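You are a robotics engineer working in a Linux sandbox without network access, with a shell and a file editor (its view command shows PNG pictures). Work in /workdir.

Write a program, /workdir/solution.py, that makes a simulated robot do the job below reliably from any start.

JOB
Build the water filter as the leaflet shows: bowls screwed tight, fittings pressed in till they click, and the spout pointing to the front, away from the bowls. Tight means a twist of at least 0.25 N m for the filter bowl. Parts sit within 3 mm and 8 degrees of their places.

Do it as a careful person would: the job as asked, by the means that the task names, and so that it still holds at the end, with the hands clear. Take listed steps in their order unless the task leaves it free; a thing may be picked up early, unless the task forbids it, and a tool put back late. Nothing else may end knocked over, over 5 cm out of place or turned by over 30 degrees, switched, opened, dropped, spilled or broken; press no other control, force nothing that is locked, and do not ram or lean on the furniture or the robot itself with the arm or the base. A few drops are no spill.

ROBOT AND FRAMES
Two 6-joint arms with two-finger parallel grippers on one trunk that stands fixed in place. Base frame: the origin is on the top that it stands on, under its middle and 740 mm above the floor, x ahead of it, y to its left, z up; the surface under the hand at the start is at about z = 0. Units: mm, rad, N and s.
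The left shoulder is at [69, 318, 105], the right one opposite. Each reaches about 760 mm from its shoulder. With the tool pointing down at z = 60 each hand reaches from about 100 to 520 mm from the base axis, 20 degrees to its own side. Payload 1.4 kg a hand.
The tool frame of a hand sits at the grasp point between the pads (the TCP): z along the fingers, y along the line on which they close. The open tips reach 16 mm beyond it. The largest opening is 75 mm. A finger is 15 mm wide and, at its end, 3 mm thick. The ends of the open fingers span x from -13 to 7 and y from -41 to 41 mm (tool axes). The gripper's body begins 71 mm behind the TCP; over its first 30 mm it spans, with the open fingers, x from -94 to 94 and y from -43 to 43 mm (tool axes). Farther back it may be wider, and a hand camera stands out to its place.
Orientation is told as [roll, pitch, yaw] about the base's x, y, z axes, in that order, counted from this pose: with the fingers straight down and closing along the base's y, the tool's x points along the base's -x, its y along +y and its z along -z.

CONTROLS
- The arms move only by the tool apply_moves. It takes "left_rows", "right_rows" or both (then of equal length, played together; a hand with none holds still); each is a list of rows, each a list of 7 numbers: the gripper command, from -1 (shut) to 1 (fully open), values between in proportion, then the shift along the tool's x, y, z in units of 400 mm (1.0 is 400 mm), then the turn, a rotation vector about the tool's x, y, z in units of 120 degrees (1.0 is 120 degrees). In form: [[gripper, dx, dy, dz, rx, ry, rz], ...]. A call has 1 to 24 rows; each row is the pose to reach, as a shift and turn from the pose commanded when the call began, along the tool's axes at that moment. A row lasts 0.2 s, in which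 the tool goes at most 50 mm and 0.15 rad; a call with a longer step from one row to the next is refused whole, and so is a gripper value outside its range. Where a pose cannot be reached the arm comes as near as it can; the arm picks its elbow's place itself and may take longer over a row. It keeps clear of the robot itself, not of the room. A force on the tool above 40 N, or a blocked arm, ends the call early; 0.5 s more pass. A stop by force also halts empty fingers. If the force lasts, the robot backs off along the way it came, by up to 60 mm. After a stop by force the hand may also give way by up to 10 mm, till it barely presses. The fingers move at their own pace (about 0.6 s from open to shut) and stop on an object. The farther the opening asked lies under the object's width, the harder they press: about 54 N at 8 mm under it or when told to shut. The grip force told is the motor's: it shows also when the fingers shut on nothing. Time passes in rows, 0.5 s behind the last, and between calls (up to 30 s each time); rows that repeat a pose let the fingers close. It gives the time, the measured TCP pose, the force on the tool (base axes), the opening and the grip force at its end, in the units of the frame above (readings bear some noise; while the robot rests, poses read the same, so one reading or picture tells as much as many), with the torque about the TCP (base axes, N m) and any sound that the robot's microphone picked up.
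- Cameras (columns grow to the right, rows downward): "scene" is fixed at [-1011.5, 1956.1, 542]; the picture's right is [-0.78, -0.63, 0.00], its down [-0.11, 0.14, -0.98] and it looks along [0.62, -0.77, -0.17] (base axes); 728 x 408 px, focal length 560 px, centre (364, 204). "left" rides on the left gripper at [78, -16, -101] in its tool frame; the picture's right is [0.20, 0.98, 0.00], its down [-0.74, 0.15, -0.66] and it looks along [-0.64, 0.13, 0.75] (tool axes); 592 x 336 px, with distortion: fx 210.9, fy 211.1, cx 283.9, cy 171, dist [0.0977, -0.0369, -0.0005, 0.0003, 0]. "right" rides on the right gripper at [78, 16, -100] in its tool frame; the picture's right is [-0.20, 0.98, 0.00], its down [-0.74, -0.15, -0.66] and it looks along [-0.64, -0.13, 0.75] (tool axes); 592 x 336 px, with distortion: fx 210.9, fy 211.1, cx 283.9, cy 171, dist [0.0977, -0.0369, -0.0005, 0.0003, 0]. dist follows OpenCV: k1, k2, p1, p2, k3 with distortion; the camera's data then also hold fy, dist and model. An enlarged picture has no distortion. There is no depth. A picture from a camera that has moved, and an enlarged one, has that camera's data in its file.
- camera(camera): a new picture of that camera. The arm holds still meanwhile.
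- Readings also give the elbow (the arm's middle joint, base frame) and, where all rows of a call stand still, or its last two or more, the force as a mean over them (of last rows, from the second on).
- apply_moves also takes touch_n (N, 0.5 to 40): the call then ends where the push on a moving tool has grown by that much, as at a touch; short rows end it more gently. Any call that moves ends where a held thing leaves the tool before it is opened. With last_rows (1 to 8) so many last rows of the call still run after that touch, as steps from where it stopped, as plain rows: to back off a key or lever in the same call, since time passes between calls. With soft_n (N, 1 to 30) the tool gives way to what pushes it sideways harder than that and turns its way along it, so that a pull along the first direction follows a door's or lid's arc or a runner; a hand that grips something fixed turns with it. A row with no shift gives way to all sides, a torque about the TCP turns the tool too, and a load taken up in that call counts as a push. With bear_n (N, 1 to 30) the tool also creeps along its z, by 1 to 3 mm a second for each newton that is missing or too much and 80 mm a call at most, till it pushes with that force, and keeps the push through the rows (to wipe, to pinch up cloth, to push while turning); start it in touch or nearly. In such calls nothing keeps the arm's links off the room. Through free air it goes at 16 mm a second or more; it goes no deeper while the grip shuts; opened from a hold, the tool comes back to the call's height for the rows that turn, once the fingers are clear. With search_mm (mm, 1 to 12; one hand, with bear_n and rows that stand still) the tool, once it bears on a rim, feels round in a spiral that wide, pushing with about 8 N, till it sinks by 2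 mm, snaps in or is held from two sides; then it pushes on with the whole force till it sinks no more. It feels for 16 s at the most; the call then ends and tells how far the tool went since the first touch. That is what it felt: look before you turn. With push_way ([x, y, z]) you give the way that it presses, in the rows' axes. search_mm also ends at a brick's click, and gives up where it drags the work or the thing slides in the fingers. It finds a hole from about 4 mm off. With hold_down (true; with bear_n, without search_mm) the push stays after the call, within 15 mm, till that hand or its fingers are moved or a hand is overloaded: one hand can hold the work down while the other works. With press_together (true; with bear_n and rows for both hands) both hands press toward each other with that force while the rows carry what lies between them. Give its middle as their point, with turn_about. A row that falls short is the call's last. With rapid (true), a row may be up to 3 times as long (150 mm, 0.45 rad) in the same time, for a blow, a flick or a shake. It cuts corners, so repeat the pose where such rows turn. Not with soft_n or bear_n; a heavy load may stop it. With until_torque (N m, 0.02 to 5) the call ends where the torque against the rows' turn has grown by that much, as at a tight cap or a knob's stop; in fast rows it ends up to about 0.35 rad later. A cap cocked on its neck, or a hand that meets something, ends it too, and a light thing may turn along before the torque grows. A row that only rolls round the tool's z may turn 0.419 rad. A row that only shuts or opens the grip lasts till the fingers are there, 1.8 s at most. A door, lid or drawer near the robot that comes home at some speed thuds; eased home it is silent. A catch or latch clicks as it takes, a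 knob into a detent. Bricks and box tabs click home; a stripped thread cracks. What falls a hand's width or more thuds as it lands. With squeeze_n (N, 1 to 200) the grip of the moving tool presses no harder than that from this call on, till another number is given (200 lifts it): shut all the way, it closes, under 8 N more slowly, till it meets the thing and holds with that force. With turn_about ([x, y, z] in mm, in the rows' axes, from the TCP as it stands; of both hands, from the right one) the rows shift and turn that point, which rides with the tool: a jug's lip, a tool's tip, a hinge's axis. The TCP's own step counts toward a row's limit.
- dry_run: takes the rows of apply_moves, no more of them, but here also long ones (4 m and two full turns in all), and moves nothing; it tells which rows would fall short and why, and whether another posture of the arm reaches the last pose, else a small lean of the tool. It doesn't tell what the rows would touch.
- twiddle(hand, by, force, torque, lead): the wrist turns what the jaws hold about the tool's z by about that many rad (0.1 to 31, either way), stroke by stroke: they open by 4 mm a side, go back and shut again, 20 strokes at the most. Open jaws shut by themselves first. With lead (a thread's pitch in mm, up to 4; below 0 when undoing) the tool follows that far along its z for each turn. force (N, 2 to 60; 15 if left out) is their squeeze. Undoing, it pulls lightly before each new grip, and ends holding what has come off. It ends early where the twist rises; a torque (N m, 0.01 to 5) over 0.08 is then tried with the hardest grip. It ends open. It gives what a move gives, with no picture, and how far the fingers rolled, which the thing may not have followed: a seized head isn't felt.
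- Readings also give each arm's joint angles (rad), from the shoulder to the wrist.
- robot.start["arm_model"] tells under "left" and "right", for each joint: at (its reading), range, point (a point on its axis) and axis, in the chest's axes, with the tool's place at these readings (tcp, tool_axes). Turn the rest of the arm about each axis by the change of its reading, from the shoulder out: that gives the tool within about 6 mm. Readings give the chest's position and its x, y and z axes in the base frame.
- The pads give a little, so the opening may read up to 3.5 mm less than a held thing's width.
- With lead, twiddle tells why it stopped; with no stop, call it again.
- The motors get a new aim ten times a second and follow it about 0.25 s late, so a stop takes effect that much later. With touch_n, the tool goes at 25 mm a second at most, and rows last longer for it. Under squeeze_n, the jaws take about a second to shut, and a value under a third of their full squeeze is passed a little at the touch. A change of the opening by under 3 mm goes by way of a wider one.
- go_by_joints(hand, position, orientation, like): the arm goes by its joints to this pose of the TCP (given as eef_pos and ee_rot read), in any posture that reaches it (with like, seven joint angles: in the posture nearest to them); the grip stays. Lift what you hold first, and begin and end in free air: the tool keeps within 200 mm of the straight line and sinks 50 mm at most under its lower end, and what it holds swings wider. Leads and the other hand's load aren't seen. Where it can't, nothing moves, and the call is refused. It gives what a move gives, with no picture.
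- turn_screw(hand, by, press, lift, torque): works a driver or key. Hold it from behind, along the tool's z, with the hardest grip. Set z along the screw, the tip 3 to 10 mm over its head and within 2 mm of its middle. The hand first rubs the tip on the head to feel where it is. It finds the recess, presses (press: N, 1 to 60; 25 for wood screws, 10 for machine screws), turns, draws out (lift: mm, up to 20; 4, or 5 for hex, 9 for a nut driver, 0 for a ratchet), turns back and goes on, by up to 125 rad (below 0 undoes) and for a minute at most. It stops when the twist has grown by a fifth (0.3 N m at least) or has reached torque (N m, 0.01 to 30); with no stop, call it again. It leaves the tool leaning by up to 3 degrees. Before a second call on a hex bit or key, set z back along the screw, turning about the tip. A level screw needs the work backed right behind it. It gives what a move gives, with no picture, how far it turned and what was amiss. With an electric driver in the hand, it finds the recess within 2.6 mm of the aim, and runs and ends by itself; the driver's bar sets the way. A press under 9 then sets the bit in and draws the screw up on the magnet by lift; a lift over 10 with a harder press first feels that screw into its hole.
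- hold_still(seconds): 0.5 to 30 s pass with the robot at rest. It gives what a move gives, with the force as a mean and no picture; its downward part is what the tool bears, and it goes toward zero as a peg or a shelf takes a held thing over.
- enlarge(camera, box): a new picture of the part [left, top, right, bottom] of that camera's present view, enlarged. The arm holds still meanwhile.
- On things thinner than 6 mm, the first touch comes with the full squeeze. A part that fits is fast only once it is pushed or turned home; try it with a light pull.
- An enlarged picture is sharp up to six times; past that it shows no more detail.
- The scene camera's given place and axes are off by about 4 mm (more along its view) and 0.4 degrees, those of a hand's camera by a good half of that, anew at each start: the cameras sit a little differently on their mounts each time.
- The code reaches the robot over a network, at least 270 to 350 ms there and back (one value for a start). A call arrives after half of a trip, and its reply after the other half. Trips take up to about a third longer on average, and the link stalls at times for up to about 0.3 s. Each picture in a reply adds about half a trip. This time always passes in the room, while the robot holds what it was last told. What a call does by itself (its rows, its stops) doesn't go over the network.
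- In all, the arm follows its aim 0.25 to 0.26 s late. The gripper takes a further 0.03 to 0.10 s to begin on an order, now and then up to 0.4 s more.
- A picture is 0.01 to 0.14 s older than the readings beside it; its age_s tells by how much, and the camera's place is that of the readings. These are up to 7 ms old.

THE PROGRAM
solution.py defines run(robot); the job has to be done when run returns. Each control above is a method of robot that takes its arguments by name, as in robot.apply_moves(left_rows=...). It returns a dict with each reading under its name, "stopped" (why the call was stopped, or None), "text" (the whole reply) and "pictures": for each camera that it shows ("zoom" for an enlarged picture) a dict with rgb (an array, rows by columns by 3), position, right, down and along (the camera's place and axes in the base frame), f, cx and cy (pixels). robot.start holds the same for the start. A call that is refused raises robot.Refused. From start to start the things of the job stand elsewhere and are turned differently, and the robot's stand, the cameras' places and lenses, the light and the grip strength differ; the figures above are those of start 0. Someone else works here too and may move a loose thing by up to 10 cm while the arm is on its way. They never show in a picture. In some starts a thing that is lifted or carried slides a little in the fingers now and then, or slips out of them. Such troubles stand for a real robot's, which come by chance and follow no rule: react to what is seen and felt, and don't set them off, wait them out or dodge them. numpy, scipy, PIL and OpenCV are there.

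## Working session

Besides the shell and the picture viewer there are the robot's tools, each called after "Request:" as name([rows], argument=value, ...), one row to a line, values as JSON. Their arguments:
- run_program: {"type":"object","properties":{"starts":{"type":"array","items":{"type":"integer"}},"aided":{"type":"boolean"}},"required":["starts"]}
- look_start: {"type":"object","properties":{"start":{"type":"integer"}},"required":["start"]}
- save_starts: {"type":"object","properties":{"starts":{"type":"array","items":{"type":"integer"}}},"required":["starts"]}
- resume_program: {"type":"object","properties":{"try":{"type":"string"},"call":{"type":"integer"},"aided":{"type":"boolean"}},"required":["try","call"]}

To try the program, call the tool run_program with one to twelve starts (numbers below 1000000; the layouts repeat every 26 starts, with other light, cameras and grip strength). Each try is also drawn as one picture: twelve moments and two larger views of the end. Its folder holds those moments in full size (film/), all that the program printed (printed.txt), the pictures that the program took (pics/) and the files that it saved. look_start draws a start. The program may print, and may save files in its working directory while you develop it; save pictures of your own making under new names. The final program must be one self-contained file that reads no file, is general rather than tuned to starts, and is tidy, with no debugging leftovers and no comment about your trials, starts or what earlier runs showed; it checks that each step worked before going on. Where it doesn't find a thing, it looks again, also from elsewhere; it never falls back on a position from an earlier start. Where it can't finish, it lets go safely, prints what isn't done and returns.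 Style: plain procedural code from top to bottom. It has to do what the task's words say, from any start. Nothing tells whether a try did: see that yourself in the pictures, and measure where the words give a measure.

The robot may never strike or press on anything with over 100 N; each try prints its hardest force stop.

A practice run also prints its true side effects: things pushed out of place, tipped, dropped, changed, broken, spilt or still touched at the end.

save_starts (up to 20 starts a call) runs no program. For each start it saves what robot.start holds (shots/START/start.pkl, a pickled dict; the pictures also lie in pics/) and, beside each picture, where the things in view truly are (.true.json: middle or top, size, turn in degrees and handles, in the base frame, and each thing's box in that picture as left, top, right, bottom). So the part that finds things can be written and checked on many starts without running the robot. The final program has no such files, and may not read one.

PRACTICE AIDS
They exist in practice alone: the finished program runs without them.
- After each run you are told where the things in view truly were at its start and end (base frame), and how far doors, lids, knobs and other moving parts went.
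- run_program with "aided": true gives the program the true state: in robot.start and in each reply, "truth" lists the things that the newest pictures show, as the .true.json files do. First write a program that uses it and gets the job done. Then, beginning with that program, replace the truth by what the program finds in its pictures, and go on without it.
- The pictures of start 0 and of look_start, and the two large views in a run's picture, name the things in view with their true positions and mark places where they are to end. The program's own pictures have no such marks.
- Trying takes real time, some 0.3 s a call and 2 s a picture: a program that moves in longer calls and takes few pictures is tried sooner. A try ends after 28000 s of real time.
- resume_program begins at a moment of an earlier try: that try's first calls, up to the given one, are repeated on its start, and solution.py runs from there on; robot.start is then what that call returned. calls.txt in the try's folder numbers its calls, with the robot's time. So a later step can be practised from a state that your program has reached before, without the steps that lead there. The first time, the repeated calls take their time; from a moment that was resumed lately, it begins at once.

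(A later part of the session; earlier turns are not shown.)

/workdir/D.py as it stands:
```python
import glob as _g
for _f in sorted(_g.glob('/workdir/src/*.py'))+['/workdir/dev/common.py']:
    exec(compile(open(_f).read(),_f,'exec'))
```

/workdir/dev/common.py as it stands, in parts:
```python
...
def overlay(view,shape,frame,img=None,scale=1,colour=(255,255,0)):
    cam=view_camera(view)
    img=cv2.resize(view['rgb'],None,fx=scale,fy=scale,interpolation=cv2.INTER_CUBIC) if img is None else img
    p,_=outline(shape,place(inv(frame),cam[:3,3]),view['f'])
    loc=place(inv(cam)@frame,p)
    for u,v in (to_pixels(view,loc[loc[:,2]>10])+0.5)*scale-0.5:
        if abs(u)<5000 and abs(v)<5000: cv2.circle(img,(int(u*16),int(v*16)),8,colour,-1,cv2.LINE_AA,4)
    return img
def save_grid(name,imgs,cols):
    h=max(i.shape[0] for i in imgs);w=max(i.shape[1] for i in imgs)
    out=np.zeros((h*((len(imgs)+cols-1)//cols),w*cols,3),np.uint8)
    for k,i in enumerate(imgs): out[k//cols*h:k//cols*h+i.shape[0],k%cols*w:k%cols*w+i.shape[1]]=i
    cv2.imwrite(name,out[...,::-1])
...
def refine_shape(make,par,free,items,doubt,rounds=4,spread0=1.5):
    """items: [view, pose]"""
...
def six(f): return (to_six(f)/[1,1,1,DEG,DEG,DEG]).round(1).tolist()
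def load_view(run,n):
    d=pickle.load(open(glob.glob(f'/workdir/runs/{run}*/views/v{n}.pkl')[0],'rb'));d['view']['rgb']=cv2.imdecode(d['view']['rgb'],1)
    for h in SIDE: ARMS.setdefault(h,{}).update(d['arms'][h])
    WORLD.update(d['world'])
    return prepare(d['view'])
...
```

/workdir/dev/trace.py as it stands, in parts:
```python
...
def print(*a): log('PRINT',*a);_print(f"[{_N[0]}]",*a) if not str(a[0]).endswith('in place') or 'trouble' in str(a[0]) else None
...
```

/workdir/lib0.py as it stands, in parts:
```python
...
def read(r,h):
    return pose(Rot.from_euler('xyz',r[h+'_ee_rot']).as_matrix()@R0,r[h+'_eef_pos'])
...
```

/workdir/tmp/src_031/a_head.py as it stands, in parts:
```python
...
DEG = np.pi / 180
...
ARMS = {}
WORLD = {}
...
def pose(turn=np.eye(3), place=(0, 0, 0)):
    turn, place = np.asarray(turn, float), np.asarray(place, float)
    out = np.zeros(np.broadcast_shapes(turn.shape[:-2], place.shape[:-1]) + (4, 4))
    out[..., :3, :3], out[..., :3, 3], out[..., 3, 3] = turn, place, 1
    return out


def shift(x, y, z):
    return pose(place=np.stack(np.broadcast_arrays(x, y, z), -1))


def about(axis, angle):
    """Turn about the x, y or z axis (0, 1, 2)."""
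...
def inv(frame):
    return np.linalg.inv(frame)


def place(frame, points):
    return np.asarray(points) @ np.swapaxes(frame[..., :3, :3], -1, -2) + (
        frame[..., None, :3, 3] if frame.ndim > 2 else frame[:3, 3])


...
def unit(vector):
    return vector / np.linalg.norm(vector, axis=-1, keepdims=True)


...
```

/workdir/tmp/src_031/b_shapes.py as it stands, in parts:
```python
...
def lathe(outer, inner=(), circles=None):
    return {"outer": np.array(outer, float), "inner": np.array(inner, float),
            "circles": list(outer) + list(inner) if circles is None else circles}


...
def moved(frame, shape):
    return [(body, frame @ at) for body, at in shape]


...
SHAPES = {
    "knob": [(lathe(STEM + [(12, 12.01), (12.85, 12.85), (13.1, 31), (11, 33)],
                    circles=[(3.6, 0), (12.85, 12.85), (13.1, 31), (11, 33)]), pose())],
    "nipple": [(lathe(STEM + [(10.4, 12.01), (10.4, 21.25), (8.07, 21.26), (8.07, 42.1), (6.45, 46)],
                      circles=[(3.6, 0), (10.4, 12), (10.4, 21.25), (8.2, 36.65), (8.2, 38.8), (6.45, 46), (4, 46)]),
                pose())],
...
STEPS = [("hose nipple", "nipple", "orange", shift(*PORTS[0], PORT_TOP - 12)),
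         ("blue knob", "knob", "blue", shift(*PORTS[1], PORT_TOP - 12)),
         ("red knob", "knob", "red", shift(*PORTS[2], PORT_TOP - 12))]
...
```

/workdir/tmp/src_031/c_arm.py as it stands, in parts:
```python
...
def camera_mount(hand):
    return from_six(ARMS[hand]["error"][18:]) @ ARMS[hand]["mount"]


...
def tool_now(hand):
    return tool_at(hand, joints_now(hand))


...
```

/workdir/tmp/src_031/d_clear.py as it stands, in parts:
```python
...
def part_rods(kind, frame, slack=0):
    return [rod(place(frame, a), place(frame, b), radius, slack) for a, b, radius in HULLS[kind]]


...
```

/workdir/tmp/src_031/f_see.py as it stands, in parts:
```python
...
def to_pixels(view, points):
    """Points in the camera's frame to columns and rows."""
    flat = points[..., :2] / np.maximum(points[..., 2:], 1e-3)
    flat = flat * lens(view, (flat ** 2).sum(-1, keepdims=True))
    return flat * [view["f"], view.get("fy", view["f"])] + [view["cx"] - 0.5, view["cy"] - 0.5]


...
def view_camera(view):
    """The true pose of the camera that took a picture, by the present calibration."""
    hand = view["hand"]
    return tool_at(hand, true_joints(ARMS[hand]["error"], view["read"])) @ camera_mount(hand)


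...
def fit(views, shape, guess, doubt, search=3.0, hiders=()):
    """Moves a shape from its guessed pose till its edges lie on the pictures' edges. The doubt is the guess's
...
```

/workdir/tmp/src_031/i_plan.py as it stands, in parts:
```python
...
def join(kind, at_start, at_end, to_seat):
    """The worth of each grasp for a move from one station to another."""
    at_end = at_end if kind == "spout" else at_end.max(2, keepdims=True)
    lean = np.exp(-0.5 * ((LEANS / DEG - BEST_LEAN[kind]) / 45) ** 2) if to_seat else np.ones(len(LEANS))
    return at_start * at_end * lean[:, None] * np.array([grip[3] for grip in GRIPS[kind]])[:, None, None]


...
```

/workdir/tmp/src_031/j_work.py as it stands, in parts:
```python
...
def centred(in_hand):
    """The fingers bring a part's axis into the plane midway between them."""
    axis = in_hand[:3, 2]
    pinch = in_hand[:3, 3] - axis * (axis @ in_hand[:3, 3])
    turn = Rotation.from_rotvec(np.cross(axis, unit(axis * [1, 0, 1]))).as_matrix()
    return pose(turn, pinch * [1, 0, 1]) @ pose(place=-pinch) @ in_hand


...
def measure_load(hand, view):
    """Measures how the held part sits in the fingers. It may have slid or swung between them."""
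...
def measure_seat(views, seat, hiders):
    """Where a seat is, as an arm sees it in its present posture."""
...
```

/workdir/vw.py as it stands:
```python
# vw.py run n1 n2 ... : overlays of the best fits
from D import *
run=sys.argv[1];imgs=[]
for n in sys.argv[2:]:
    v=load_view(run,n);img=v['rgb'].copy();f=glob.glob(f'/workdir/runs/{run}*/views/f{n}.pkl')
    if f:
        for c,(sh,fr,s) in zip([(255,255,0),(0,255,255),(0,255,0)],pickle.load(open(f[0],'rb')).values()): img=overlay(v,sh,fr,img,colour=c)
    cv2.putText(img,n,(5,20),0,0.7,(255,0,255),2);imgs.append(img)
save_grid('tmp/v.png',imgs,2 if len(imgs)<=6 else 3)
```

```bash
cd /workdir && sed -n 300,498p runs/031_start51/trace.txt | grep -v "^    fit\|enlarge\|camera\|^measure" | cut -c1-150 | sed -e 's/ M=\[[^]]*\]//' ; for r in runs/031_*; do echo $r $(grep -c "heard: snap" $r/trace.txt) $(grep -o "heard: [a-z, ]*" $r/trace.txt | grep -v snap | tr '\n' ';'); done
```

```text
PLAN knob red knob 0.36 left lean 43 z 27 from [383.4  37.7   0.5] station None
take left knob
travel left 43
  #159 t=359 go_by l n=0 p=[139.4, -16.1, 133.3] F=[-1.2, 0.0, -2.0] w=71.4 g=0.0
  #160 t=361 apply l n=2 p=[141.2, -18.4, 154.5] F=[-0.7, 4.7, -2.5] w=43.4 g=0.1
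  #161 t=363 apply l n=10 p=[421.0, 59.3, 125.2] F=[-6.1, -0.7, -2.4] w=43.4 g=0.1
  #162 t=366 apply l n=7 p=[399.7, 85.6, 74.8] F=[-6.4, -0.1, -0.6] w=43.4 g=0.1
look_at_part left knob 5
BEST knob 0.74 197 [-0.2, 1.1, -0.5, 0.0, 0.6, -0.4]
  #164 t=368 apply l n=5 p=[391.3, 66.8, 50.2] F=[0.1, 0.7, 2.3] w=43.4 g=0.1
look_at_part left knob 2
BEST knob 0.77 220 [-0.4, 0.2, -0.2, 0.0, 0.2, -0.3]
  #166 t=371 apply l n=7 p=[384.2, 45.3, 27.8] F=[-0.1, 1.0, 2.9] w=43.4 g=0.1
settle left 1.8
  #167 t=373 apply l n=7 p=[383.3, 46.3, 25.9] F=[0.6, 0.6, 2.3] w=43.4 g=0.1
  #168 t=375 apply l n=4 p=[383.1, 46.1, 25.2] F=[-1.6, 0.2, 3.6] w=24.4 g=54.0
lift left
  #169 t=377 apply l n=6 p=[383.6, 46.7, 54.1] F=[-0.3, 0.5, -4.0] w=24.4 g=54.2
bring_over left 20
travel left
  #171 t=379 apply l n=4 p=[420.0, 66.9, 130.7] F=[0.0, 0.0, -1.5] w=24.4 g=53.2
  #172 t=385 apply l n=24 p=[317.9, 275.0, 79.1] F=[3.7, -1.2, 1.6] w=24.4 g=53.6
  #173 t=386 apply l n=3 p=[318.4, 275.3, 79.4] F=[2.3, 0.1, 1.3] w=24.4 g=54.2
line_up left 12
AT [0.2, 1.1, 25.4, 0.5, -0.0, -130.6] seat off [0.3, -1.6, -0.3]
settle left
  #176 t=390 apply l n=7 p=[318.5, 278.7, 71.2] F=[-0.2, -1.8, 0.8] w=24.4 g=53.8
  #177 t=392 apply l n=7 p=[318.5, 276.5, 71.0] F=[-0.9, -2.9, 2.1] w=24.4 g=54.0
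  #178 t=394 apply l n=8 p=[318.4, 277.3, 64.9] F=[-4.8, 0.6, 5.7] w=24.4 g=53.6
  #179 t=396 apply l n=3 p=[319.5, 277.2, 64.8] F=[-5.3, -0.1, 11.3] w=24.4 g=53.2
  #180 t=397 apply l n=3 p=[320.3, 277.5, 64.7] F=[-3.5, 0.8, 9.4] w=24.4 g=54.4
ENTER False [-2.   2.7 -1.6]
  #181 t=399 apply l n=5 p=[320.1, 278.2, 74.0] F=[-0.1, -0.1, -2.6] w=24.4 g=53.7
AT [-2.1, 2.2, 19.7, -1.2, 0.3, -130.2] seat off [0.5, -2.3, -0.1]
settle left
  #184 t=402 apply l n=7 p=[318.4, 277.6, 71.8] F=[-0.1, -2.1, 1.9] w=24.4 g=53.7
  #185 t=405 apply l n=8 p=[318.5, 278.2, 65.0] F=[-5.1, 0.6, 6.1] w=24.4 g=53.7
  #186 t=406 apply l n=3 p=[320.0, 277.9, 64.8] F=[-5.3, 0.0, 10.1] w=24.4 g=54.3
  #187 t=408 apply l n=3 p=[320.9, 277.9, 63.7] F=[-5.1, 0.6, 11.4] w=24.4 g=53.6
ENTER False [-2.9  3.  -2.9]
  #188 t=410 apply l n=5 p=[321.0, 277.8, 72.2] F=[-0.4, 0.6, -2.8] w=24.4 g=54.2
  #189 t=411 apply l n=3 p=[317.3, 274.7, 74.8] F=[0.6, 1.4, -1.5] w=24.4 g=53.7
AT [1.4, -1.2, 20.5, -0.4, -0.2, -129.6] seat off [0.6, -2.3, -0.3]
settle left
  #192 t=415 apply l n=7 p=[319.9, 275.8, 73.4] F=[-1.8, -2.5, 1.5] w=24.4 g=53.7
  #193 t=417 apply l n=7 p=[319.4, 275.8, 70.2] F=[-0.4, -1.5, 2.5] w=24.4 g=54.0
  #194 t=419 apply l n=8 p=[319.8, 276.4, 65.1] F=[-5.2, 0.9, 6.6] w=24.4 g=53.9
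  #195 t=421 apply l n=3 p=[320.8, 276.4, 64.8] F=[-5.7, 0.1, 10.8] w=24.4 g=53.9
  #196 t=422 apply l n=3 p=[322.5, 276.7, 64.1] F=[-5.6, 0.1, 10.9] w=24.4 g=54.2
ENTER False [-2.1  4.  -2.2]
  #197 t=424 apply l n=5 p=[323.0, 276.7, 73.5] F=[0.5, -0.6, -1.9] w=24.4 g=54.4
AT [-1.1, 5.0, 19.3, -1.5, 1.0, -129.7] seat off [0.8, -2.2, -0.2]
settle left
  #200 t=427 apply l n=7 p=[318.4, 277.6, 71.5] F=[-0.7, -1.6, 1.9] w=24.4 g=54.1
  #201 t=430 apply l n=8 p=[318.4, 278.4, 65.1] F=[-5.2, 0.6, 7.2] w=24.4 g=54.3
  #202 t=431 apply l n=3 p=[319.8, 278.5, 64.7] F=[-5.4, -1.1, 10.2] w=24.4 g=54.2
  #203 t=433 apply l n=3 p=[320.9, 278.8, 64.4] F=[-4.9, -0.4, 10.6] w=24.4 g=54.2
ENTER False [-0.7  2.8 -2. ]
  #204 t=434 apply l n=5 p=[321.0, 278.8, 72.9] F=[-0.3, 0.0, -3.7] w=24.4 g=54.2
AT [-2.3, 2.9, 18.3, -1.4, -0.1, -129.6] seat off [0.8, -2.3, -0.0]
settle left
  #207 t=438 apply l n=7 p=[320.1, 277.0, 71.8] F=[-1.3, -1.9, 2.1] w=24.4 g=54.0
  #208 t=440 apply l n=8 p=[320.1, 278.1, 65.2] F=[-5.6, 0.8, 6.5] w=24.4 g=54.0
  #209 t=442 apply l n=3 p=[321.0, 277.1, 64.9] F=[-4.3, -0.3, 9.9] w=24.4 g=54.1
  #210 t=443 apply l n=3 p=[322.2, 277.8, 64.9] F=[-4.9, 0.2, 10.9] w=24.4 g=54.2
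ENTER False [-2.1  2.4 -1.8]
  #211 t=445 apply l n=5 p=[323.9, 277.4, 74.4] F=[0.1, -0.4, -2.2] w=24.4 g=54.3
  #212 t=446 apply l n=3 p=[317.8, 276.1, 76.7] F=[2.8, -1.1, 0.7] w=24.4 g=53.8
AT [-1.0, 0.4, 22.6, -0.4, -0.1, -129.2] seat off [0.2, -2.2, -0.5]
settle left
  #215 t=450 apply l n=7 p=[315.2, 276.9, 68.7] F=[-0.6, -1.6, 2.5] w=24.4 g=54.2
  #216 t=452 apply l n=7 p=[316.5, 276.2, 71.3] F=[-0.3, -2.3, 1.9] w=24.4 g=53.6
  #217 t=454 apply l n=8 p=[315.5, 275.6, 58.4] F=[-1.3, -0.1, 0.8] w=24.4 g=53.8
ENTER True [ 0.8 -0.5 -8.2]
  #218 t=456 apply l n=5 p=[315.1, 274.5, 55.1] F=[2.7, -0.8, 1.4] w=24.4 g=54.2
push left 5
  #219 t=458 apply l n=4 p=[314.4, 275.0, 54.1] F=[-0.3, 3.2, 2.7] w=24.4 g=53.9
LAG [0, 1, 0, 3, -1, 0]
push left 9
  #220 t=460 apply l n=4 p=[314.2, 274.8, 53.6] F=[0.4, 2.9, 6.4] w=24.4 g=53.9
LAG [0, 2, 1, 4, -3, 1]
push left 13
  #221 t=461 apply l n=4 p=[314.2, 274.6, 53.4] F=[1.3, 2.0, 10.0] w=24.4 g=54.4
LAG [0, 2, 2, 5, -4, 0]
push left 18
  #222 t=463 apply l n=4 p=[311.8, 276.5, 50.7] F=[1.7, -0.3, 15.5] w=24.4 g=53.6
LAG [0, 2, 4, 8, -6, 0]
push left 24
  #223 t=464 apply l n=4 p=[311.0, 277.0, 50.1] F=[-0.6, 2.0, 19.4] w=24.4 g=53.8
LAG [0, 4, 4, 11, -9, 1]
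  #224 t=466 apply l n=5 p=[315.3, 275.5, 54.1] F=[-1.3, 0.7, 2.9] w=24.4 g=53.9
AT [1.5, -3.4, -0.0, 1.1, 0.3, -129.0] seat off [-0.0, -2.3, -0.4]
let_go left
  #227 t=468 apply l n=1 p=[315.4, 275.3, 54.0] F=[-0.6, -0.6, 0.5] w=24.4 g=53.5
  #228 t=470 apply l n=4 p=[315.5, 275.5, 54.0] F=[0.3, -1.4, 0.0] w=43.4 g=0.1
withdraw left
  #229 t=473 apply l n=8 p=[274.7, 250.5, 97.7] F=[1.7, 1.8, -2.1] w=43.4 g=0.0
check_seated left knob
BEST knob 0.78 244 [1.6, -2.4, 2.0, -0.0, -0.1, 0.0]
look_around 50 2
travel left
  #232 t=475 go_by l n=0 p=[274.2, 250.1, 97.9] F=[0.7, 1.5, -2.3] w=43.4 g=0.1
  #233 t=476 apply l n=2 p=[275.3, 249.4, 118.6] F=[2.0, 1.4, -2.2] w=43.4 g=0.1
  #234 t=482 apply l n=24 p=[332.2, 222.7, 215.9] F=[-1.0, 3.0, -3.0] w=43.4 g=0.0
  #235 t=484 apply l n=5 p=[336.6, 214.8, 219.0] F=[-0.5, 2.1, -3.2] w=43.4 g=0.0
travel left
  #237 t=490 apply l n=24 p=[360.4, 271.9, 195.0] F=[-3.6, 1.8, -3.4] w=43.4 g=0.0
  #238 t=494 apply l n=18 p=[444.6, 338.2, 220.1] F=[-4.4, -1.4, -5.1] w=43.4 g=0.2
BEST knob 0.66 120 [-0.6, 1.1, 0.3, 1.8, 1.4, 0.1]
PRINT red knob: in place
CHECKPOINT 239 ring red cpu 59 mem 265 18:41:01
PLAN ring red ring 0.66 left lean 13 z 13 from [236.9 364.9  20.7] station None
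runs/031_start10 4
runs/031_start15 4
runs/031_start18 4
runs/031_start21 4
runs/031_start24 4
runs/031_start29 4
runs/031_start30 4
runs/031_start38 4
runs/031_start51 4 heard: pop;
runs/031_start8 4
```

```bash
cd /workdir && python3 vw.py 031_start51 174 175 225 226 230 231; sed -n 300,498p runs/031_start51/trace.txt | grep  "^    fit" | sed -n '7,12p;52,70p'
```

```text
    fit 1v 1b s=0.65 n=114 d=[-0.5, -0.2, 0.6, 0.2, 0.0, -0.3]
    fit 1v 1b s=0.69 n=115 d=[-0.1, -0.3, 0.1, 0.3, -0.1, -0.3]
    fit 2v 9b s=0.70 n=1270 d=[0.3, -1.6, -0.3, -0.5, 0.0, 0.2]
    fit 2v 9b s=0.69 n=1267 d=[0.0, -0.0, 0.0, -0.0, -0.0, 0.0]
    fit 1v 1b s=0.64 n=115 d=[0.2, -0.2, -0.3, 0.4, 0.2, -0.4]
    fit 1v 1b s=0.64 n=116 d=[0.3, -0.1, -0.4, 0.2, 0.0, -0.2]
    fit 2v 9b s=0.16 n=706 d=[0.4, 0.4, -1.1, 0.4, 0.2, -0.6]
    fit 2v 9b s=0.15 n=706 d=[-2.7, 1.9, 0.0, -0.1, 0.7, -0.6]
    fit 2v 9b s=0.17 n=695 d=[-0.9, 0.9, -0.8, 0.3, -0.3, 0.2]
    fit 2v 9b s=0.12 n=726 d=[0.3, -1.7, -0.7, -0.1, 0.0, 1.3]
    fit 2v 9b s=0.12 n=726 d=[0.1, -0.2, 0.5, -0.1, 0.0, 0.3]
    fit 2v 1b s=0.64 n=121 d=[0.4, 0.1, 0.2, 0.7, -1.1, 0.1]
    fit 2v 1b s=0.66 n=120 d=[0.2, 0.2, 0.0, 0.7, -0.7, 0.0]
```

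View /workdir/tmp/v.png

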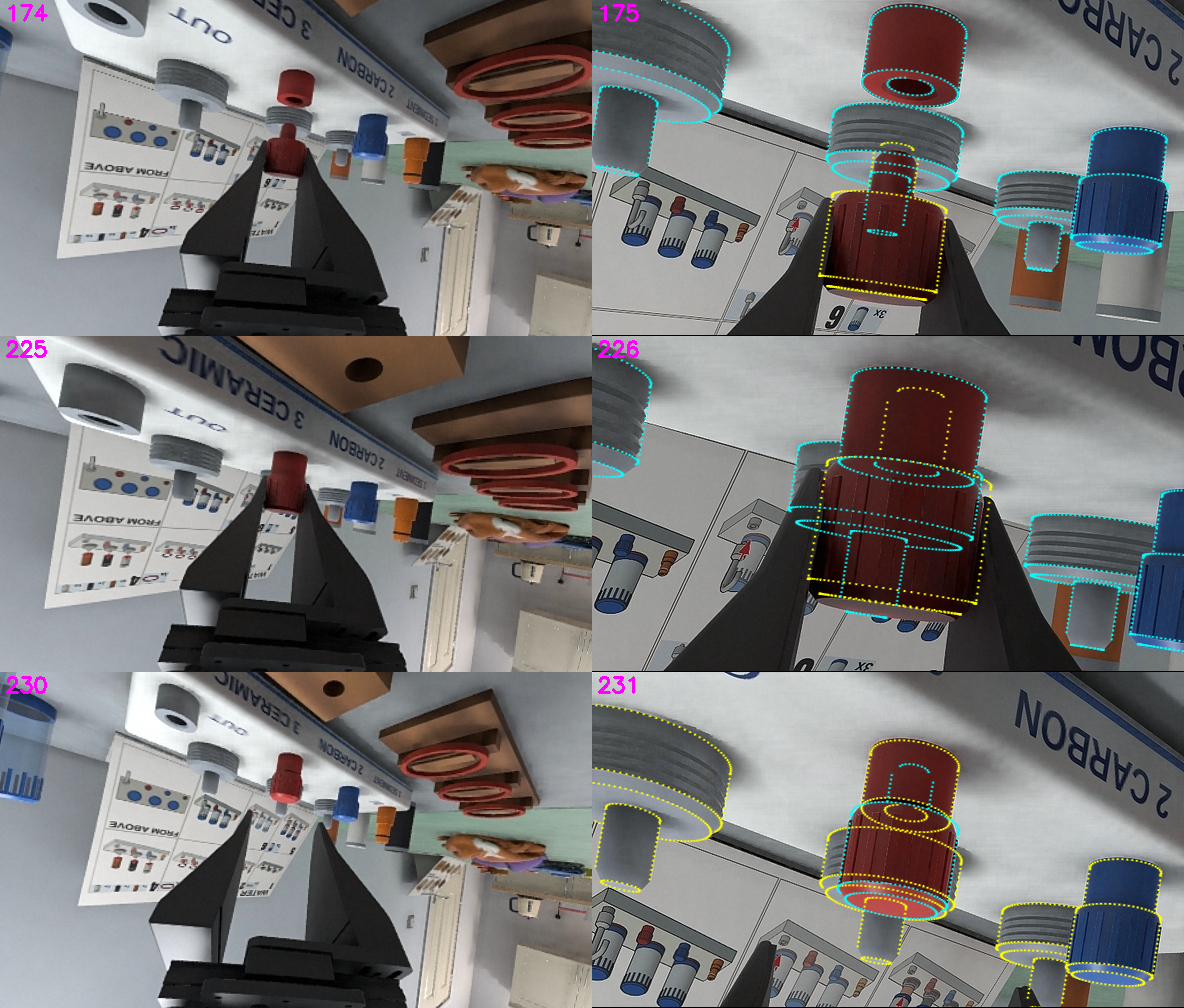

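```bash
cd /workdir && cat > t.py <<'E'
from D import *
imgs=[]
for n in (175,183,214,226):
    v=load_view('031_start51',n);b=pickle.load(open(f'runs/031_start51/views/f{n}.pkl','rb'))
    sh,fr,s=b[1];img=overlay(v,sh,fr,scale=3);ih=inv(tool_now('left'))@fr@sh[0][1];print(n,s,six(ih),six(ARMS['left']['held']['in_hand']))
    px=to_pixels(v,place(inv(view_camera(v))@fr@sh[0][1],(0,0,14)))*3
    x,y=int(np.clip(px[0]-380,0,1016)),int(np.clip(px[1]-380,0,248));imgs.append(img[y:y+760,x:x+760])
save_grid('tmp/v.png',imgs,2)
E
python3 t.py; for r in runs/031_*; do grep -A40 "^check_seated.*\(knob\|nipple\)" $r/trace.txt | awk '/^check_seated/{f=1} /^BEST/&&f{printf "%s%s %s%s%s ", substr($2,1,2),$3,$5,$6,$7;f=0}'; echo; done
```

```text
175 0.6948142558336258 [18.2, -1.0, 20.4, -117.2, -82.0, 51.9] [18.6, -0.9, 19.5, -117.2, -81.8, 51.9]
183 0.6433106794953346 [18.1, -0.8, 20.1, -117.1, -82.0, 52.3] [18.1, -0.9, 20.2, -117.3, -81.9, 51.9]
214 0.721784619385736 [18.5, -0.4, 20.3, -117.1, -82.2, 52.3] [18.8, -0.8, 19.3, -117.0, -81.8, 52.1]
226 0.6420655696936276 [19.1, -0.4, 19.0, -117.2, -82.1, 52.3] [18.2, -0.4, 19.9, -117.2, -82.1, 52.3]
ni0.77 [0.1,-0.0,0.1, kn0.76 [0.4,-0.1,0.5, kn0.75 [0.4,-0.1,0.6, 
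ni0.71 [0.1,0.2,-0.4, kn0.71 [0.6,0.2,-0.0, kn0.77 [0.1,0.3,0.3, 
ni0.67 [0.2,0.1,-0.4, kn0.74 [-0.4,0.3,0.1, kn0.63 [-1.3,-0.9,0.7, 
ni0.77 [0.0,-0.3,0.3, kn0.73 [-0.4,0.1,0.4, kn0.74 [0.2,0.4,0.2, 
ni0.84 [0.1,0.1,0.3, kn0.79 [0.0,-1.0,-0.4, kn0.80 [0.4,-0.4,0.2, 
ni0.64 [0.1,0.1,-0.2, kn0.66 [-0.2,0.2,0.1, kn0.77 [-0.8,0.6,-0.5, 
ni0.72 [-0.2,-0.6,3.3, kn0.64 [-0.4,-0.1,0.1, kn0.64 [-0.0,-0.2,0.2, 
ni0.70 [-0.2,0.2,0.3, kn0.63 [1.7,-1.0,1.0, kn0.53 [0.1,-0.2,0.2, 
ni0.87 [0.2,-0.2,0.5, kn0.97 [0.8,1.3,-2.1, kn0.78 [1.6,-2.4,2.0, 
ni0.87 [-0.5,-1.3,1.2, kn0.60 [-0.0,0.4,0.2, kn0.76 [0.4,-0.1,0.5, 
```

View /workdir/tmp/v.png

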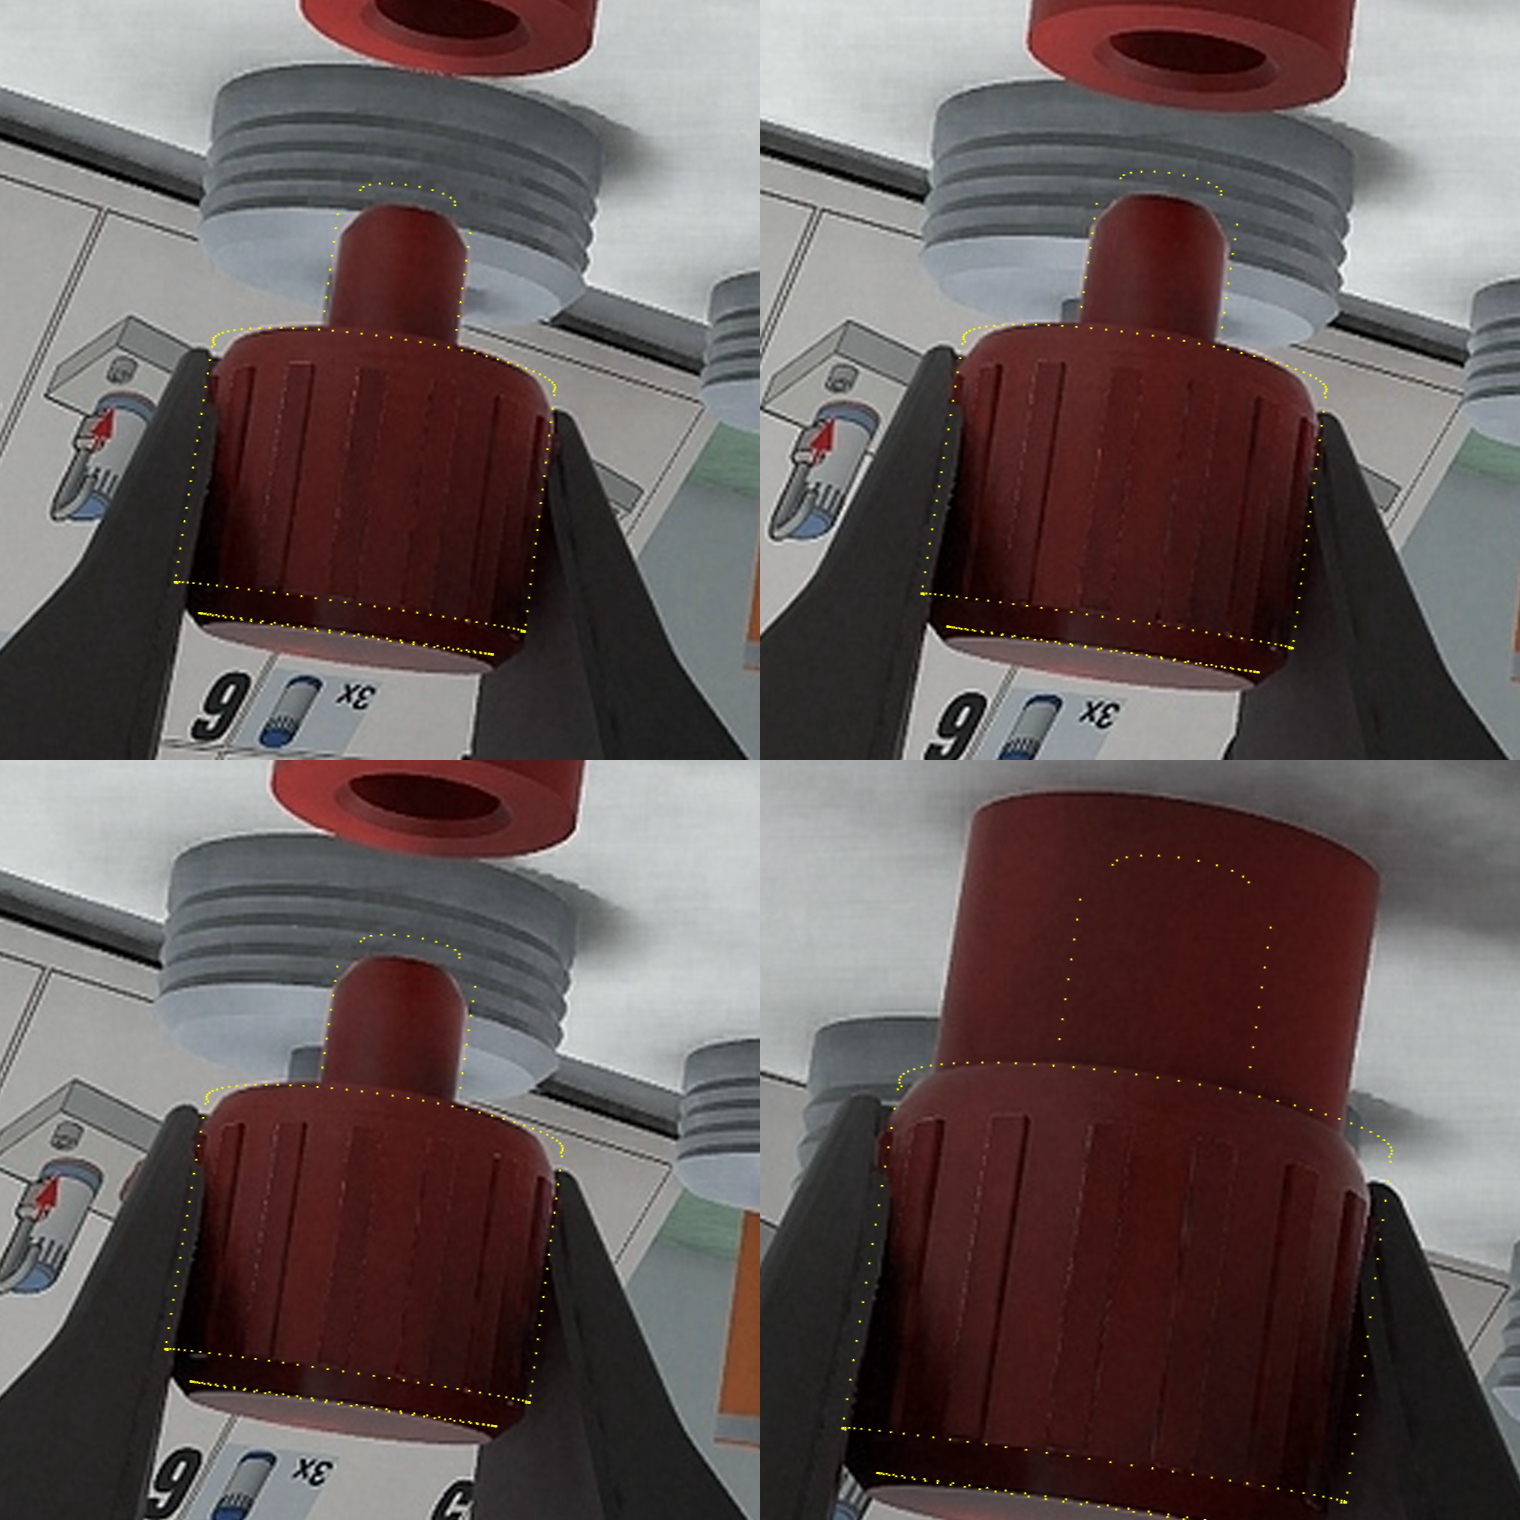

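```bash
cd /workdir && sed -n 1,70p dev/common.py; cat > t18.py <<'E'
from D import *
# all in-hand views: first-fit against best of swings
def in_hand_views(run,kinds):
    lines=open(f'runs/{run}/trace.txt').read().splitlines();n=0
    for l in lines:
        if l.startswith('  #'): n=int(l.split()[0][1:])
        if l.startswith('measure_load'):
            v=load_view(run,n);h=v['hand']
            if ARMS[h]['held'] and ARMS[h]['held']['kind'] in kinds: yield n,v,h,ARMS[h]['held']
if __name__=='__main__':
  for run in sorted(glob.glob('runs/031_*')):
    run=run[5:];o=[]
    for n,v,h,held in in_hand_views(run,sys.argv[1:]):
        kind=held['kind'];tool=view_camera(v)@inv(camera_mount(h));res=[]
        for swing in (0,.15,-.15,.3,-.3):
            ih=about(1,swing)@centred(held['in_hand'])
            for reach in (3,1.2):
                r=fit([v],moved(ih,SHAPES[kind]),tool,(2,1,2,.015,.06,.015),reach);ih=inv(tool)@r['pose']@ih
            res.append((r['score'],np.arctan2(ih[0,2],-ih[2,2])/DEG,ih[:3,3]))
        b=max(res,key=lambda r:r[0])
        o.append('%d:%s %.2f/%.0f'%(n,kind[:2],*res[0][:2])+(' -> %.2f/%.0f d%.1f'%(*b[:2],np.linalg.norm(b[2]-res[0][2])) if np.linalg.norm(b[2]-res[0][2])>1 else ''))
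    print(run,' | '.join(o),flush=True)
E
python3 t18.py knob nipple
```

```text
import pickle,time,json,glob,os,sys
np.set_printoptions(precision=1,suppress=True,linewidth=170)
def slim(v): return {k:x for k,x in v.items() if k not in('tone','open','colours','balanced')}
def truth_of(start):
    T={}
    for f in glob.glob(f'/workdir/shots/{start%26}/pics/*.true.json'):
        j=json.load(open(f))['things']
        for t in j: T[(t['name'],tuple(t.get('centre',t.get('top',[0]))))]=t
    return list(T.values())
def load_survey(path,robot=None):
    d=pickle.load(open(path,'rb'))
    ARMS.update(d['arms'])
    for a in ARMS.values(): a['held']=None
    WORLD.update(robot=robot,base=d['base'],fitted=[],loose=[],clicked=False,shunned=[],variety=0,doubted=[],clutter=None,sightings=d['sightings'],
                 fixtures=[block(shift(300, 100, 0), (400, 700, 145)), block(shift(700, 100, 0), (130, 700, 300))])
    return [prepare(v) for v in d['views']]
def true_to_mine(start):
    b=[t for t in truth_of(start) if t['name']=='filter base'][0]
    return WORLD['base']@inv(shift(*b['centre'][:2],0)@about(2,b['yaw']*DEG))
def overlay(view,shape,frame,img=None,scale=1,colour=(255,255,0)):
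    cam=view_camera(view)
    img=cv2.resize(view['rgb'],None,fx=scale,fy=scale,interpolation=cv2.INTER_CUBIC) if img is None else img
    p,_=outline(shape,place(inv(frame),cam[:3,3]),view['f'])
    loc=place(inv(cam)@frame,p)
    for u,v in (to_pixels(view,loc[loc[:,2]>10])+0.5)*scale-0.5:
        if abs(u)<5000 and abs(v)<5000: cv2.circle(img,(int(u*16),int(v*16)),8,colour,-1,cv2.LINE_AA,4)
    return img
def save_grid(name,imgs,cols):
    h=max(i.shape[0] for i in imgs);w=max(i.shape[1] for i in imgs)
    out=np.zeros((h*((len(imgs)+cols-1)//cols),w*cols,3),np.uint8)
    for k,i in enumerate(imgs): out[k//cols*h:k//cols*h+i.shape[0],k%cols*w:k%cols*w+i.shape[1]]=i
    cv2.imwrite(name,out[...,::-1])
def draw_world(area=None,views=None,z=20):
    area=area or chart(views,(-40,-340),(660,700))
    level(area,z,0);img=np.clip(area['planes'][6.5*round(z/6.5)]['rgb']*1.4,0,255).astype(np.uint8)[::-1,::-1].copy()
    img=cv2.resize(img,None,fx=1.7,fy=1.7);x1,y1=area['spots'][-1,-1]
    for frame,half,rnd,_ in WORLD['fixtures']+solid_things():
        if rnd: P=np.array([(half[0]*np.cos(a),half[0]*np.sin(a),s*half[2]) for a in np.arange(16)*np.pi/8 for s in(-1,1)])
        else: P=np.array(list(itertools.product(*[(-h,h) for h in half])))
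        P=place(frame,P);px=np.c_[(y1-P[:,1]),(x1-P[:,0])]*1.7/CELL
        cv2.polylines(img,[cv2.convexHull(px.astype(np.int32))],True,(255,255,0) if rnd else (255,0,255),1)
    return img
def raw_edges(shape,eye,steps):
    P=[];Dd=[]
    for (body,at),st in zip(shape,steps):
        p,d=lathe_edges(body,place(inv(at),eye),st);P.append(place(at,p));Dd.append(d@at[:3,:3].T)
    return np.vstack(P),np.vstack(Dd)
def refine_shape(make,par,free,items,doubt,rounds=4,spread0=1.5):
    """items: [view, pose]"""
    for rnd in range(rounds):
        shape=make(**par);H=np.eye(len(free))*0.3;g=np.zeros(len(free));sc=[]
        for it in items:
            v=it[0];r=fit([v],shape,it[1],doubt,1.5);it[1]=r['pose'];sc.append(r['score'])
            if r['score']<0.3: continue
            cam=view_camera(v);F=inv(cam)@it[1];eye=inv(F)[:3,3]
            steps=[max(1.0,4*np.linalg.norm(place(inv(at),eye))/v['f']) for _,at in shape]
            p,d=raw_edges(shape,eye,steps)
            rays=p[:,None]+unit(eye-p)[:,None]*np.r_[0.7,1.5:15:1.5,15:120:5][:,None];k=pick(v['open'],to_pixels(v,place(F,p)))>.99
            for body,at in shape: k&=~is_inside(body,place(inv(at),rays)).any(1)
            px=to_pixels(v,place(F,p[k]));n=unit(to_pixels(v,place(F,p[k]+.1*d[k]))-px+1e-9)[:,::-1]*[1,-1]
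            s=v['f']/np.linalg.norm(place(F,p[k]),axis=1).mean();sp=max(1,(spread0 if rnd<2 else .5)*s*.5)
            off,dis=find_edges(v,px,n,sp)
            pulls=np.stack([((to_pixels(v,place(F,p[k]+.01*e))-px)*n).sum(1) for e in np.eye(3)],1)/.01
            A=np.c_[pulls,np.cross(p[k],pulls)];B=[]
            for name in free:
                p2=raw_edges(make(**dict(par,**{name:par[name]+1e-5})),eye,steps)[0]
                B.append(((p2[k]-p[k])*pulls).sum(1)/1e-5 if len(p2)==len(p) else 0*off)
            B=np.array(B).T;w=dis/(1+4*(off/sp)**2)/sp**2
            AA=A.T@(A*w[:,None])+np.diag(1/np.square(doubt));AB=A.T@(B*w[:,None])
            H+=B.T@(B*w[:,None])-AB.T@inv(AA)@AB;g+=B.T@(w*off)-AB.T@inv(AA)@(A.T@(w*off))
031_start10 93:ni 0.88/-20 | 98:ni 0.83/-20 | 118:kn 0.84/-21 | 123:kn 0.86/-21 | 145:kn 0.87/-20 | 149:kn 0.85/-20
031_start15 88:ni 0.86/-19 | 93:ni 0.83/-20 | 111:kn 0.83/-21 | 116:kn 0.79/-21 | 137:kn 0.82/-20 | 140:kn 0.80/-20
031_start18 90:ni 0.85/-12 | 95:ni 0.76/-13 | 115:kn 0.78/-20 | 119:kn 0.82/-21 | 144:kn 0.85/-49 | 149:kn 0.72/-49 | 156:kn 0.73/-49 | 164:kn 0.71/-49 | 173:kn 0.71/-49
031_start21 93:ni 0.90/-12 | 98:ni 0.93/-12 | 117:kn 0.80/-21 | 121:kn 0.82/-21 | 141:kn 0.85/-21 | 144:kn 0.85/-21
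031_start24 97:ni 0.94/-20 | 101:ni 0.92/-20 | 122:kn 0.87/-13 | 126:kn 0.83/-13 | 146:kn 0.86/-21 | 150:kn 0.85/-21
031_start29 93:ni 0.89/-12 | 97:ni 0.83/-13 | 116:kn 0.76/-21 | 121:kn 0.77/-21 | 227:kn 0.79/46 | 234:kn 0.84/47
031_start30 84:ni 0.89/33 | 89:ni 0.92/33 | 120:kn 0.82/-20 | 123:kn 0.72/-20 | 141:kn 0.79/-21 | 146:kn 0.77/-21
031_start38 110:ni 0.93/-44 | 115:ni 0.89/-43 | 137:kn 0.62/-50 -> 0.79/-42 d2.5 | 142:kn 0.67/-50 -> 0.73/-42 d1.9 | 145:kn 0.58/-50 -> 0.72/-42 d2.4 | 147:kn 0.59/-50 -> 0.77/-42 d2.2 | 165:kn 0.80/-28 | 169:kn 0.81/-28
031_start51 104:ni 0.94/-12 | 107:ni 0.91/-12 | 126:kn 0.89/23 | 131:kn 0.90/23 | 170:kn 0.73/-48 -> 0.84/-42 d1.8 | 175:kn 0.67/-48 -> 0.79/-42 d1.6 | 183:kn 0.64/-49 -> 0.76/-42 d2.2 | 191:kn 0.66/-49 -> 0.78/-42 d3.2 | 199:kn 0.64/-49 -> 0.77/-43 d2.4 | 206:kn 0.67/-49 -> 0.78/-43 d2.4 | 214:kn 0.71/-48 -> 0.75/-43 d1.6 | 226:kn 0.63/-48 -> 0.71/-43 d1.8
031_start8 94:ni 0.95/-20 | 98:ni 0.93/-20 | 124:kn 0.81/-21 | 128:kn 0.80/-22 | 149:kn 0.84/-21 | 152:kn 0.87/-21
```

```bash
cd /workdir && cat > t19.py <<'E'
from t18 import *
def make(r0=3.6,rs=5,r1=11,z1=12,r2=13,z2=14,r3=13,z3=31,r4=11,z4=33,zs=1.5):
    return [(lathe([(r0,0),(rs,zs),(rs,z1),(r1,z1+.01),(r2,z2),(r3,z3),(r4,z4)],circles=[(r0,0),(r1,z1),(r2,z2),(r3,z3),(r4,z4)]),pose())]
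items=[]
for run in sorted(glob.glob('runs/031_*')):
    run=run[5:];lines=open(f'runs/{run}/trace.txt').read().splitlines();n=0;want=False
    for l in lines:
        if l.startswith('look_at_part') and 'knob' in l or l.startswith('measure_load'): want=l[0]
        if l.startswith('  #'): n=int(l.split()[0][1:])
        if want and l.startswith('    fit'):
            w,want=want,False
            v=load_view(run,n);h=v['hand']
            if w=='m' and (not ARMS[h]['held'] or ARMS[h]['held']['kind']!='knob'): continue
            sh,fr,s=pickle.load(open(f'runs/{run}/views/f{n}.pkl','rb'))[1]
            if s<0.55: continue
            v['cam']=view_camera(v);best=None
            for swing in (0,.12,-.12):
                tool=v['cam']@inv(camera_mount(h));p=fr@sh[0][1];mid=pose(tool[:3,:3],place(p,(0,0,23)));p=mid@about(1,swing)@inv(mid)@p
                for reach in(2.5,1.2): r=fit([v],make(),p,(2,2,2,.05,.05,.05),reach);p=r['pose']
                if best is None or r['score']>best['score']: best=r
            items.append([v,best['pose']])
import D
D.view_camera=lambda v:v['cam']
print(len(items),'old',np.mean([fit([v],SHAPES['knob'],p,(2,2,2,.05,.05,.05),1.2)['score'] for v,p in items]))
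par=dict(r0=3.6,rs=5,r1=11,z1=12,r2=13,z2=14,r3=13,z3=31,r4=11,z4=33,zs=1.5)
refine_shape(make,par,['r0','rs','r1','z1','r2','z2','r3','z3','r4'],items,(2,2,2,.05,.05,.05),5)
E
python3 t19.py
```

```text
101 old 0.7396250407451731
0.712 {'r0': 3.25, 'rs': 4.72, 'r1': 11.25, 'z1': 12.06, 'r2': 12.99, 'z2': 14.05, 'r3': 13.06, 'z3': 30.96, 'r4': 10.96}
0.730 {'r0': 3.13, 'rs': 4.71, 'r1': 11.47, 'z1': 12.08, 'r2': 12.98, 'z2': 13.88, 'r3': 13.11, 'z3': 30.93, 'r4': 10.98}
0.744 {'r0': 3.13, 'rs': 4.72, 'r1': 11.61, 'z1': 12.14, 'r2': 13.04, 'z2': 13.88, 'r3': 13.14, 'z3': 30.99, 'r4': 11.01}
0.744 {'r0': 3.15, 'rs': 4.73, 'r1': 11.71, 'z1': 12.18, 'r2': 13.1, 'z2': 13.87, 'r3': 13.16, 'z3': 31.01, 'r4': 11.02}
0.745 {'r0': 3.2, 'rs': 4.74, 'r1': 11.78, 'z1': 12.19, 'r2': 13.15, 'z2': 13.87, 'r3': 13.17, 'z3': 31.03, 'r4': 11.03}
  sd [0.05, 0.01, 0.03, 0.03, 0.02, 0.03, 0.02, 0.01, 0.02]
```

```bash
cd /workdir && cat > t20.py <<'E'
from t18 import *
def knob(r0=3.6,rs=5,r1=11,z1=12,r2=13,z2=14,r3=13,z3=31,r4=11,z4=33,zs=1.5):
    return [(lathe([(r0,0),(rs,zs),(rs,z1),(r1,z1+.01),(r2,z2),(r3,z3),(r4,z4)],circles=[(r0,0),(r1,z1),(r2,z2),(r3,z3),(r4,z4)]),pose())]
M={'old':SHAPES['knob'],'a':knob(3.25,4.75,11.5,12,13.05,13.8,13.1),'b':knob(3.25,4.75,11,12,13,14,13.0),'c':knob(3.25,4.75,11.5,12,13.,13.6,13.0)}
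R={k:[] for k in M}
for run in sorted(glob.glob('runs/031_*')):
    run=run[5:];lines=open(f'runs/{run}/trace.txt').read().splitlines();n=0;k=0
    for l in lines:
        if l.startswith('  #'): n=int(l.split()[0][1:])
        if l.startswith('check_seated') and 'knob' in l:
            k+=1;seat=STEPS[k][3];w=load_view(run,n+1);v=load_view(run,n+2)
            f=measure_seat([w,v],seat,part_rods('knob',WORLD['base']@seat));ray=unit(place(inv(f),view_camera(v)[:3,3])-[0,0,23])
            for name,sh in M.items():
                rs=[]
                for dz in (0,2,-2):
                    p=f@shift(0,0,dz)
                    for reach in(2.5,1.2): r=fit([v],moved(shift(0,0,-23),sh),p@shift(0,0,23),(3,3,3,.02,.02,.05),reach);p=r['pose']@shift(0,0,-23)
                    rs.append((r['score'],(inv(f)@p)[:3,3]@ray))
                R[name].append(max(rs))
for k,r in R.items(): r=np.array(r);print(k,r[:,0].mean().round(3),np.median(r[:,1]).round(2),r[:,1].round(1).tolist())
E
python3 t20.py
```

```text
old 0.727 0.1 [0.7, 0.6, -0.2, 0.2, -0.2, 2.1, 0.4, -0.2, -0.9, -0.2, 0.2, -0.7, 0.3, 0.0, 2.6, 0.4, -2.0, 3.8, -1.0, -0.3]
a 0.717 3.06 [3.5, 3.4, 3.5, 2.9, 3.4, 1.2, 3.3, 3.0, 0.3, 2.8, 3.1, 0.1, 3.1, 3.1, 1.8, 3.1, -2.0, 2.6, 3.5, 3.5]
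b 0.704 4.08 [4.6, 4.5, 4.8, 3.6, 4.3, 2.9, 4.4, 2.8, 1.1, 3.3, 3.9, 0.8, 4.1, 4.3, 3.2, 4.6, -1.1, 4.0, 4.9, 4.5]
c 0.714 2.97 [3.6, 3.5, 3.2, 2.7, 3.4, 1.6, 3.4, 2.6, 0.4, 2.6, 3.3, 0.3, 3.2, 2.7, 2.5, 3.0, -1.1, 2.9, 3.0, 3.6]
```

```bash
cd /workdir && cat > t21.py <<'E'
from t18 import *
import re
def knob(r0=3.6,rs=5,r1=11,z1=12,r2=13,z2=14,r3=13,z3=31,r4=11,z4=33,zs=1.5):
    return [(lathe([(r0,0),(rs,zs),(rs,z1),(r1,z1+.01),(r2,z2),(r3,z3),(r4,z4)],circles=[(r0,0),(r1,z1),(r2,z2),(r3,z3),(r4,z4)]),pose())]
M={'old':SHAPES['knob'],'a':knob(3.25,4.75,11.5,12,13.05,13.8,13.1),'d':knob(3.25,4.75,11.8,12,13.15,13.6,13.2),'e':knob(3.25,4.75,11.8,12,13.2,13.7,13.2,31.2,11.1,33.2)}
R=[]
for run in sorted(glob.glob('runs/031_*')):
    run=run[5:];lines=open(f'runs/{run}/trace.txt').read().splitlines();n=0;k=0
    for l in lines:
        if l.startswith('  #'): n=int(l.split()[0][1:])
        if l.startswith('measure_load'): last=n
        if l.startswith('ENTER True'):
            v=load_view(run,last);h=v['hand'];held=ARMS[h]['held']
            if held['kind']!='knob': continue
            off=np.array([float(x) for x in re.findall(r'-?[\d.]+',l)]);off[2]=0
            b=pickle.load(open(f'runs/{run}/views/f{last}.pkl','rb'));tool=view_camera(v)@inv(camera_mount(h))
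            measure_load(h,v);used=tool@held['in_hand']
            true=used[:3,3]-WORLD['base'][:3,:3]@off
            ray=view_camera(v)[:3,3]-true;ray=unit(ray*[1,1,0]);side=np.cross([0,0,1],ray)
            row=[np.arccos(-tool[2,2])/DEG]
            for name,sh in M.items():
                rs=[]
                for swing,dz in ((0,0),(.12,0),(-.12,0),(0,1.5),(0,-1.5)):
                    ih=about(1,swing)@centred(held['in_hand'])@shift(0,0,dz)
                    for reach in (3,1.2,1.2):
                        r=fit([v],moved(ih,sh),tool,(2,1,2,.015,.06,.015),reach);ih=inv(tool)@r['pose']@ih
                    rs.append((r['score'],((tool@ih)[:3,3]-true)@ray))
                row+=[100*max(rs)[0],max(rs)[1]]
            R.append(row);print(run,np.array(row),'used %.1f side %.1f'%((used[:3,3]-true)@ray,(used[:3,3]-true)@side))
R=np.array(R);print(R.mean(0),R.std(0))
E
python3 t21.py
```

```text
031_start10 [20.9 85.9  0.6 80.3  2.2 81.8  1.5 82.6  0.8] used 0.6 side 0.1
031_start10 [20.2 85.7 -0.1 85.   1.7 85.6  0.9 85.4  0.2] used -0.1 side 0.5
031_start15 [21.6 79.4  0.1 76.3  1.8 76.5  1.1 76.5  0.4] used 0.1 side 0.6
031_start15 [20.5 80.6  0.2 78.9  1.9 79.8  1.2 80.4  0.5] used 0.2 side -0.1
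031_start18 [20.4 83.4  0.8 80.2  2.6 81.1  1.8 80.   1.1] used 0.8 side 0.2
031_start18 [48.7 73.4  0.8 77.4 -0.9 77.6 -1.4 76.8 -2.3] used 0.8 side 0.3
031_start21 [20.7 82.4  0.  79.   1.6 80.8  0.9 82.5  0.2] used -0.0 side -0.8
031_start21 [20.7 85.   0.3 82.3  2.  84.3  1.2 84.6  0.5] used 0.3 side -0.5
031_start24 [13.2 83.4 -1.  82.1  1.4 81.7  0.5 81.4 -0.1] used -1.0 side 0.1
031_start24 [20.3 85.3  0.7 84.7  2.4 84.4  1.5 84.5  0.8] used 0.7 side 0.1
031_start29 [20.2 77.3 -0.8 76.5  1.2 74.4  0.3 75.3 -0.3] used -0.8 side -0.5
031_start29 [45.7 83.7  0.2 82.7  0.  77.5 -0.1 85.9 -0.4] used 0.2 side 0.9
031_start30 [20.  72.2  0.8 71.2  2.4 69.9  1.7 70.7  1.1] used 0.8 side 1.2
031_start30 [21.3 77.7 -0.1 78.1  1.6 77.9  0.9 77.9  0.2] used -0.1 side -0.2
031_start38 [49.2 75.4  0.3 77.2  0.  76.8 -0.2 76.8 -1.2] used 0.4 side 0.5
031_start38 [26.9 82.9  0.2 77.4  1.3 76.7  0.6 77.2 -0.2] used 0.2 side -1.0
031_start51 [22.6 90.8  0.3 90.9  0.2 93.3 -0.1 91.5 -0.3] used 0.3 side 1.0
031_start51 [47.8 71.4  0.9 66.3 -1.2 64.4 -2.4 78.9 -2.7] used 0.9 side 0.3
031_start8 [21.1 80.5  0.1 79.3  1.5 80.2  0.8 79.2  0.2] used 0.2 side -0.5
031_start8 [21.  88.1 -0.4 85.2  1.2 84.3  0.5 84.9 -0.2] used -0.4 side -0.4
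[26.1 81.2  0.2 79.6  1.3 79.4  0.5 80.6 -0.1] [11.1  5.2  0.5  5.1  1.   5.9  1.   4.6  1. ]
```

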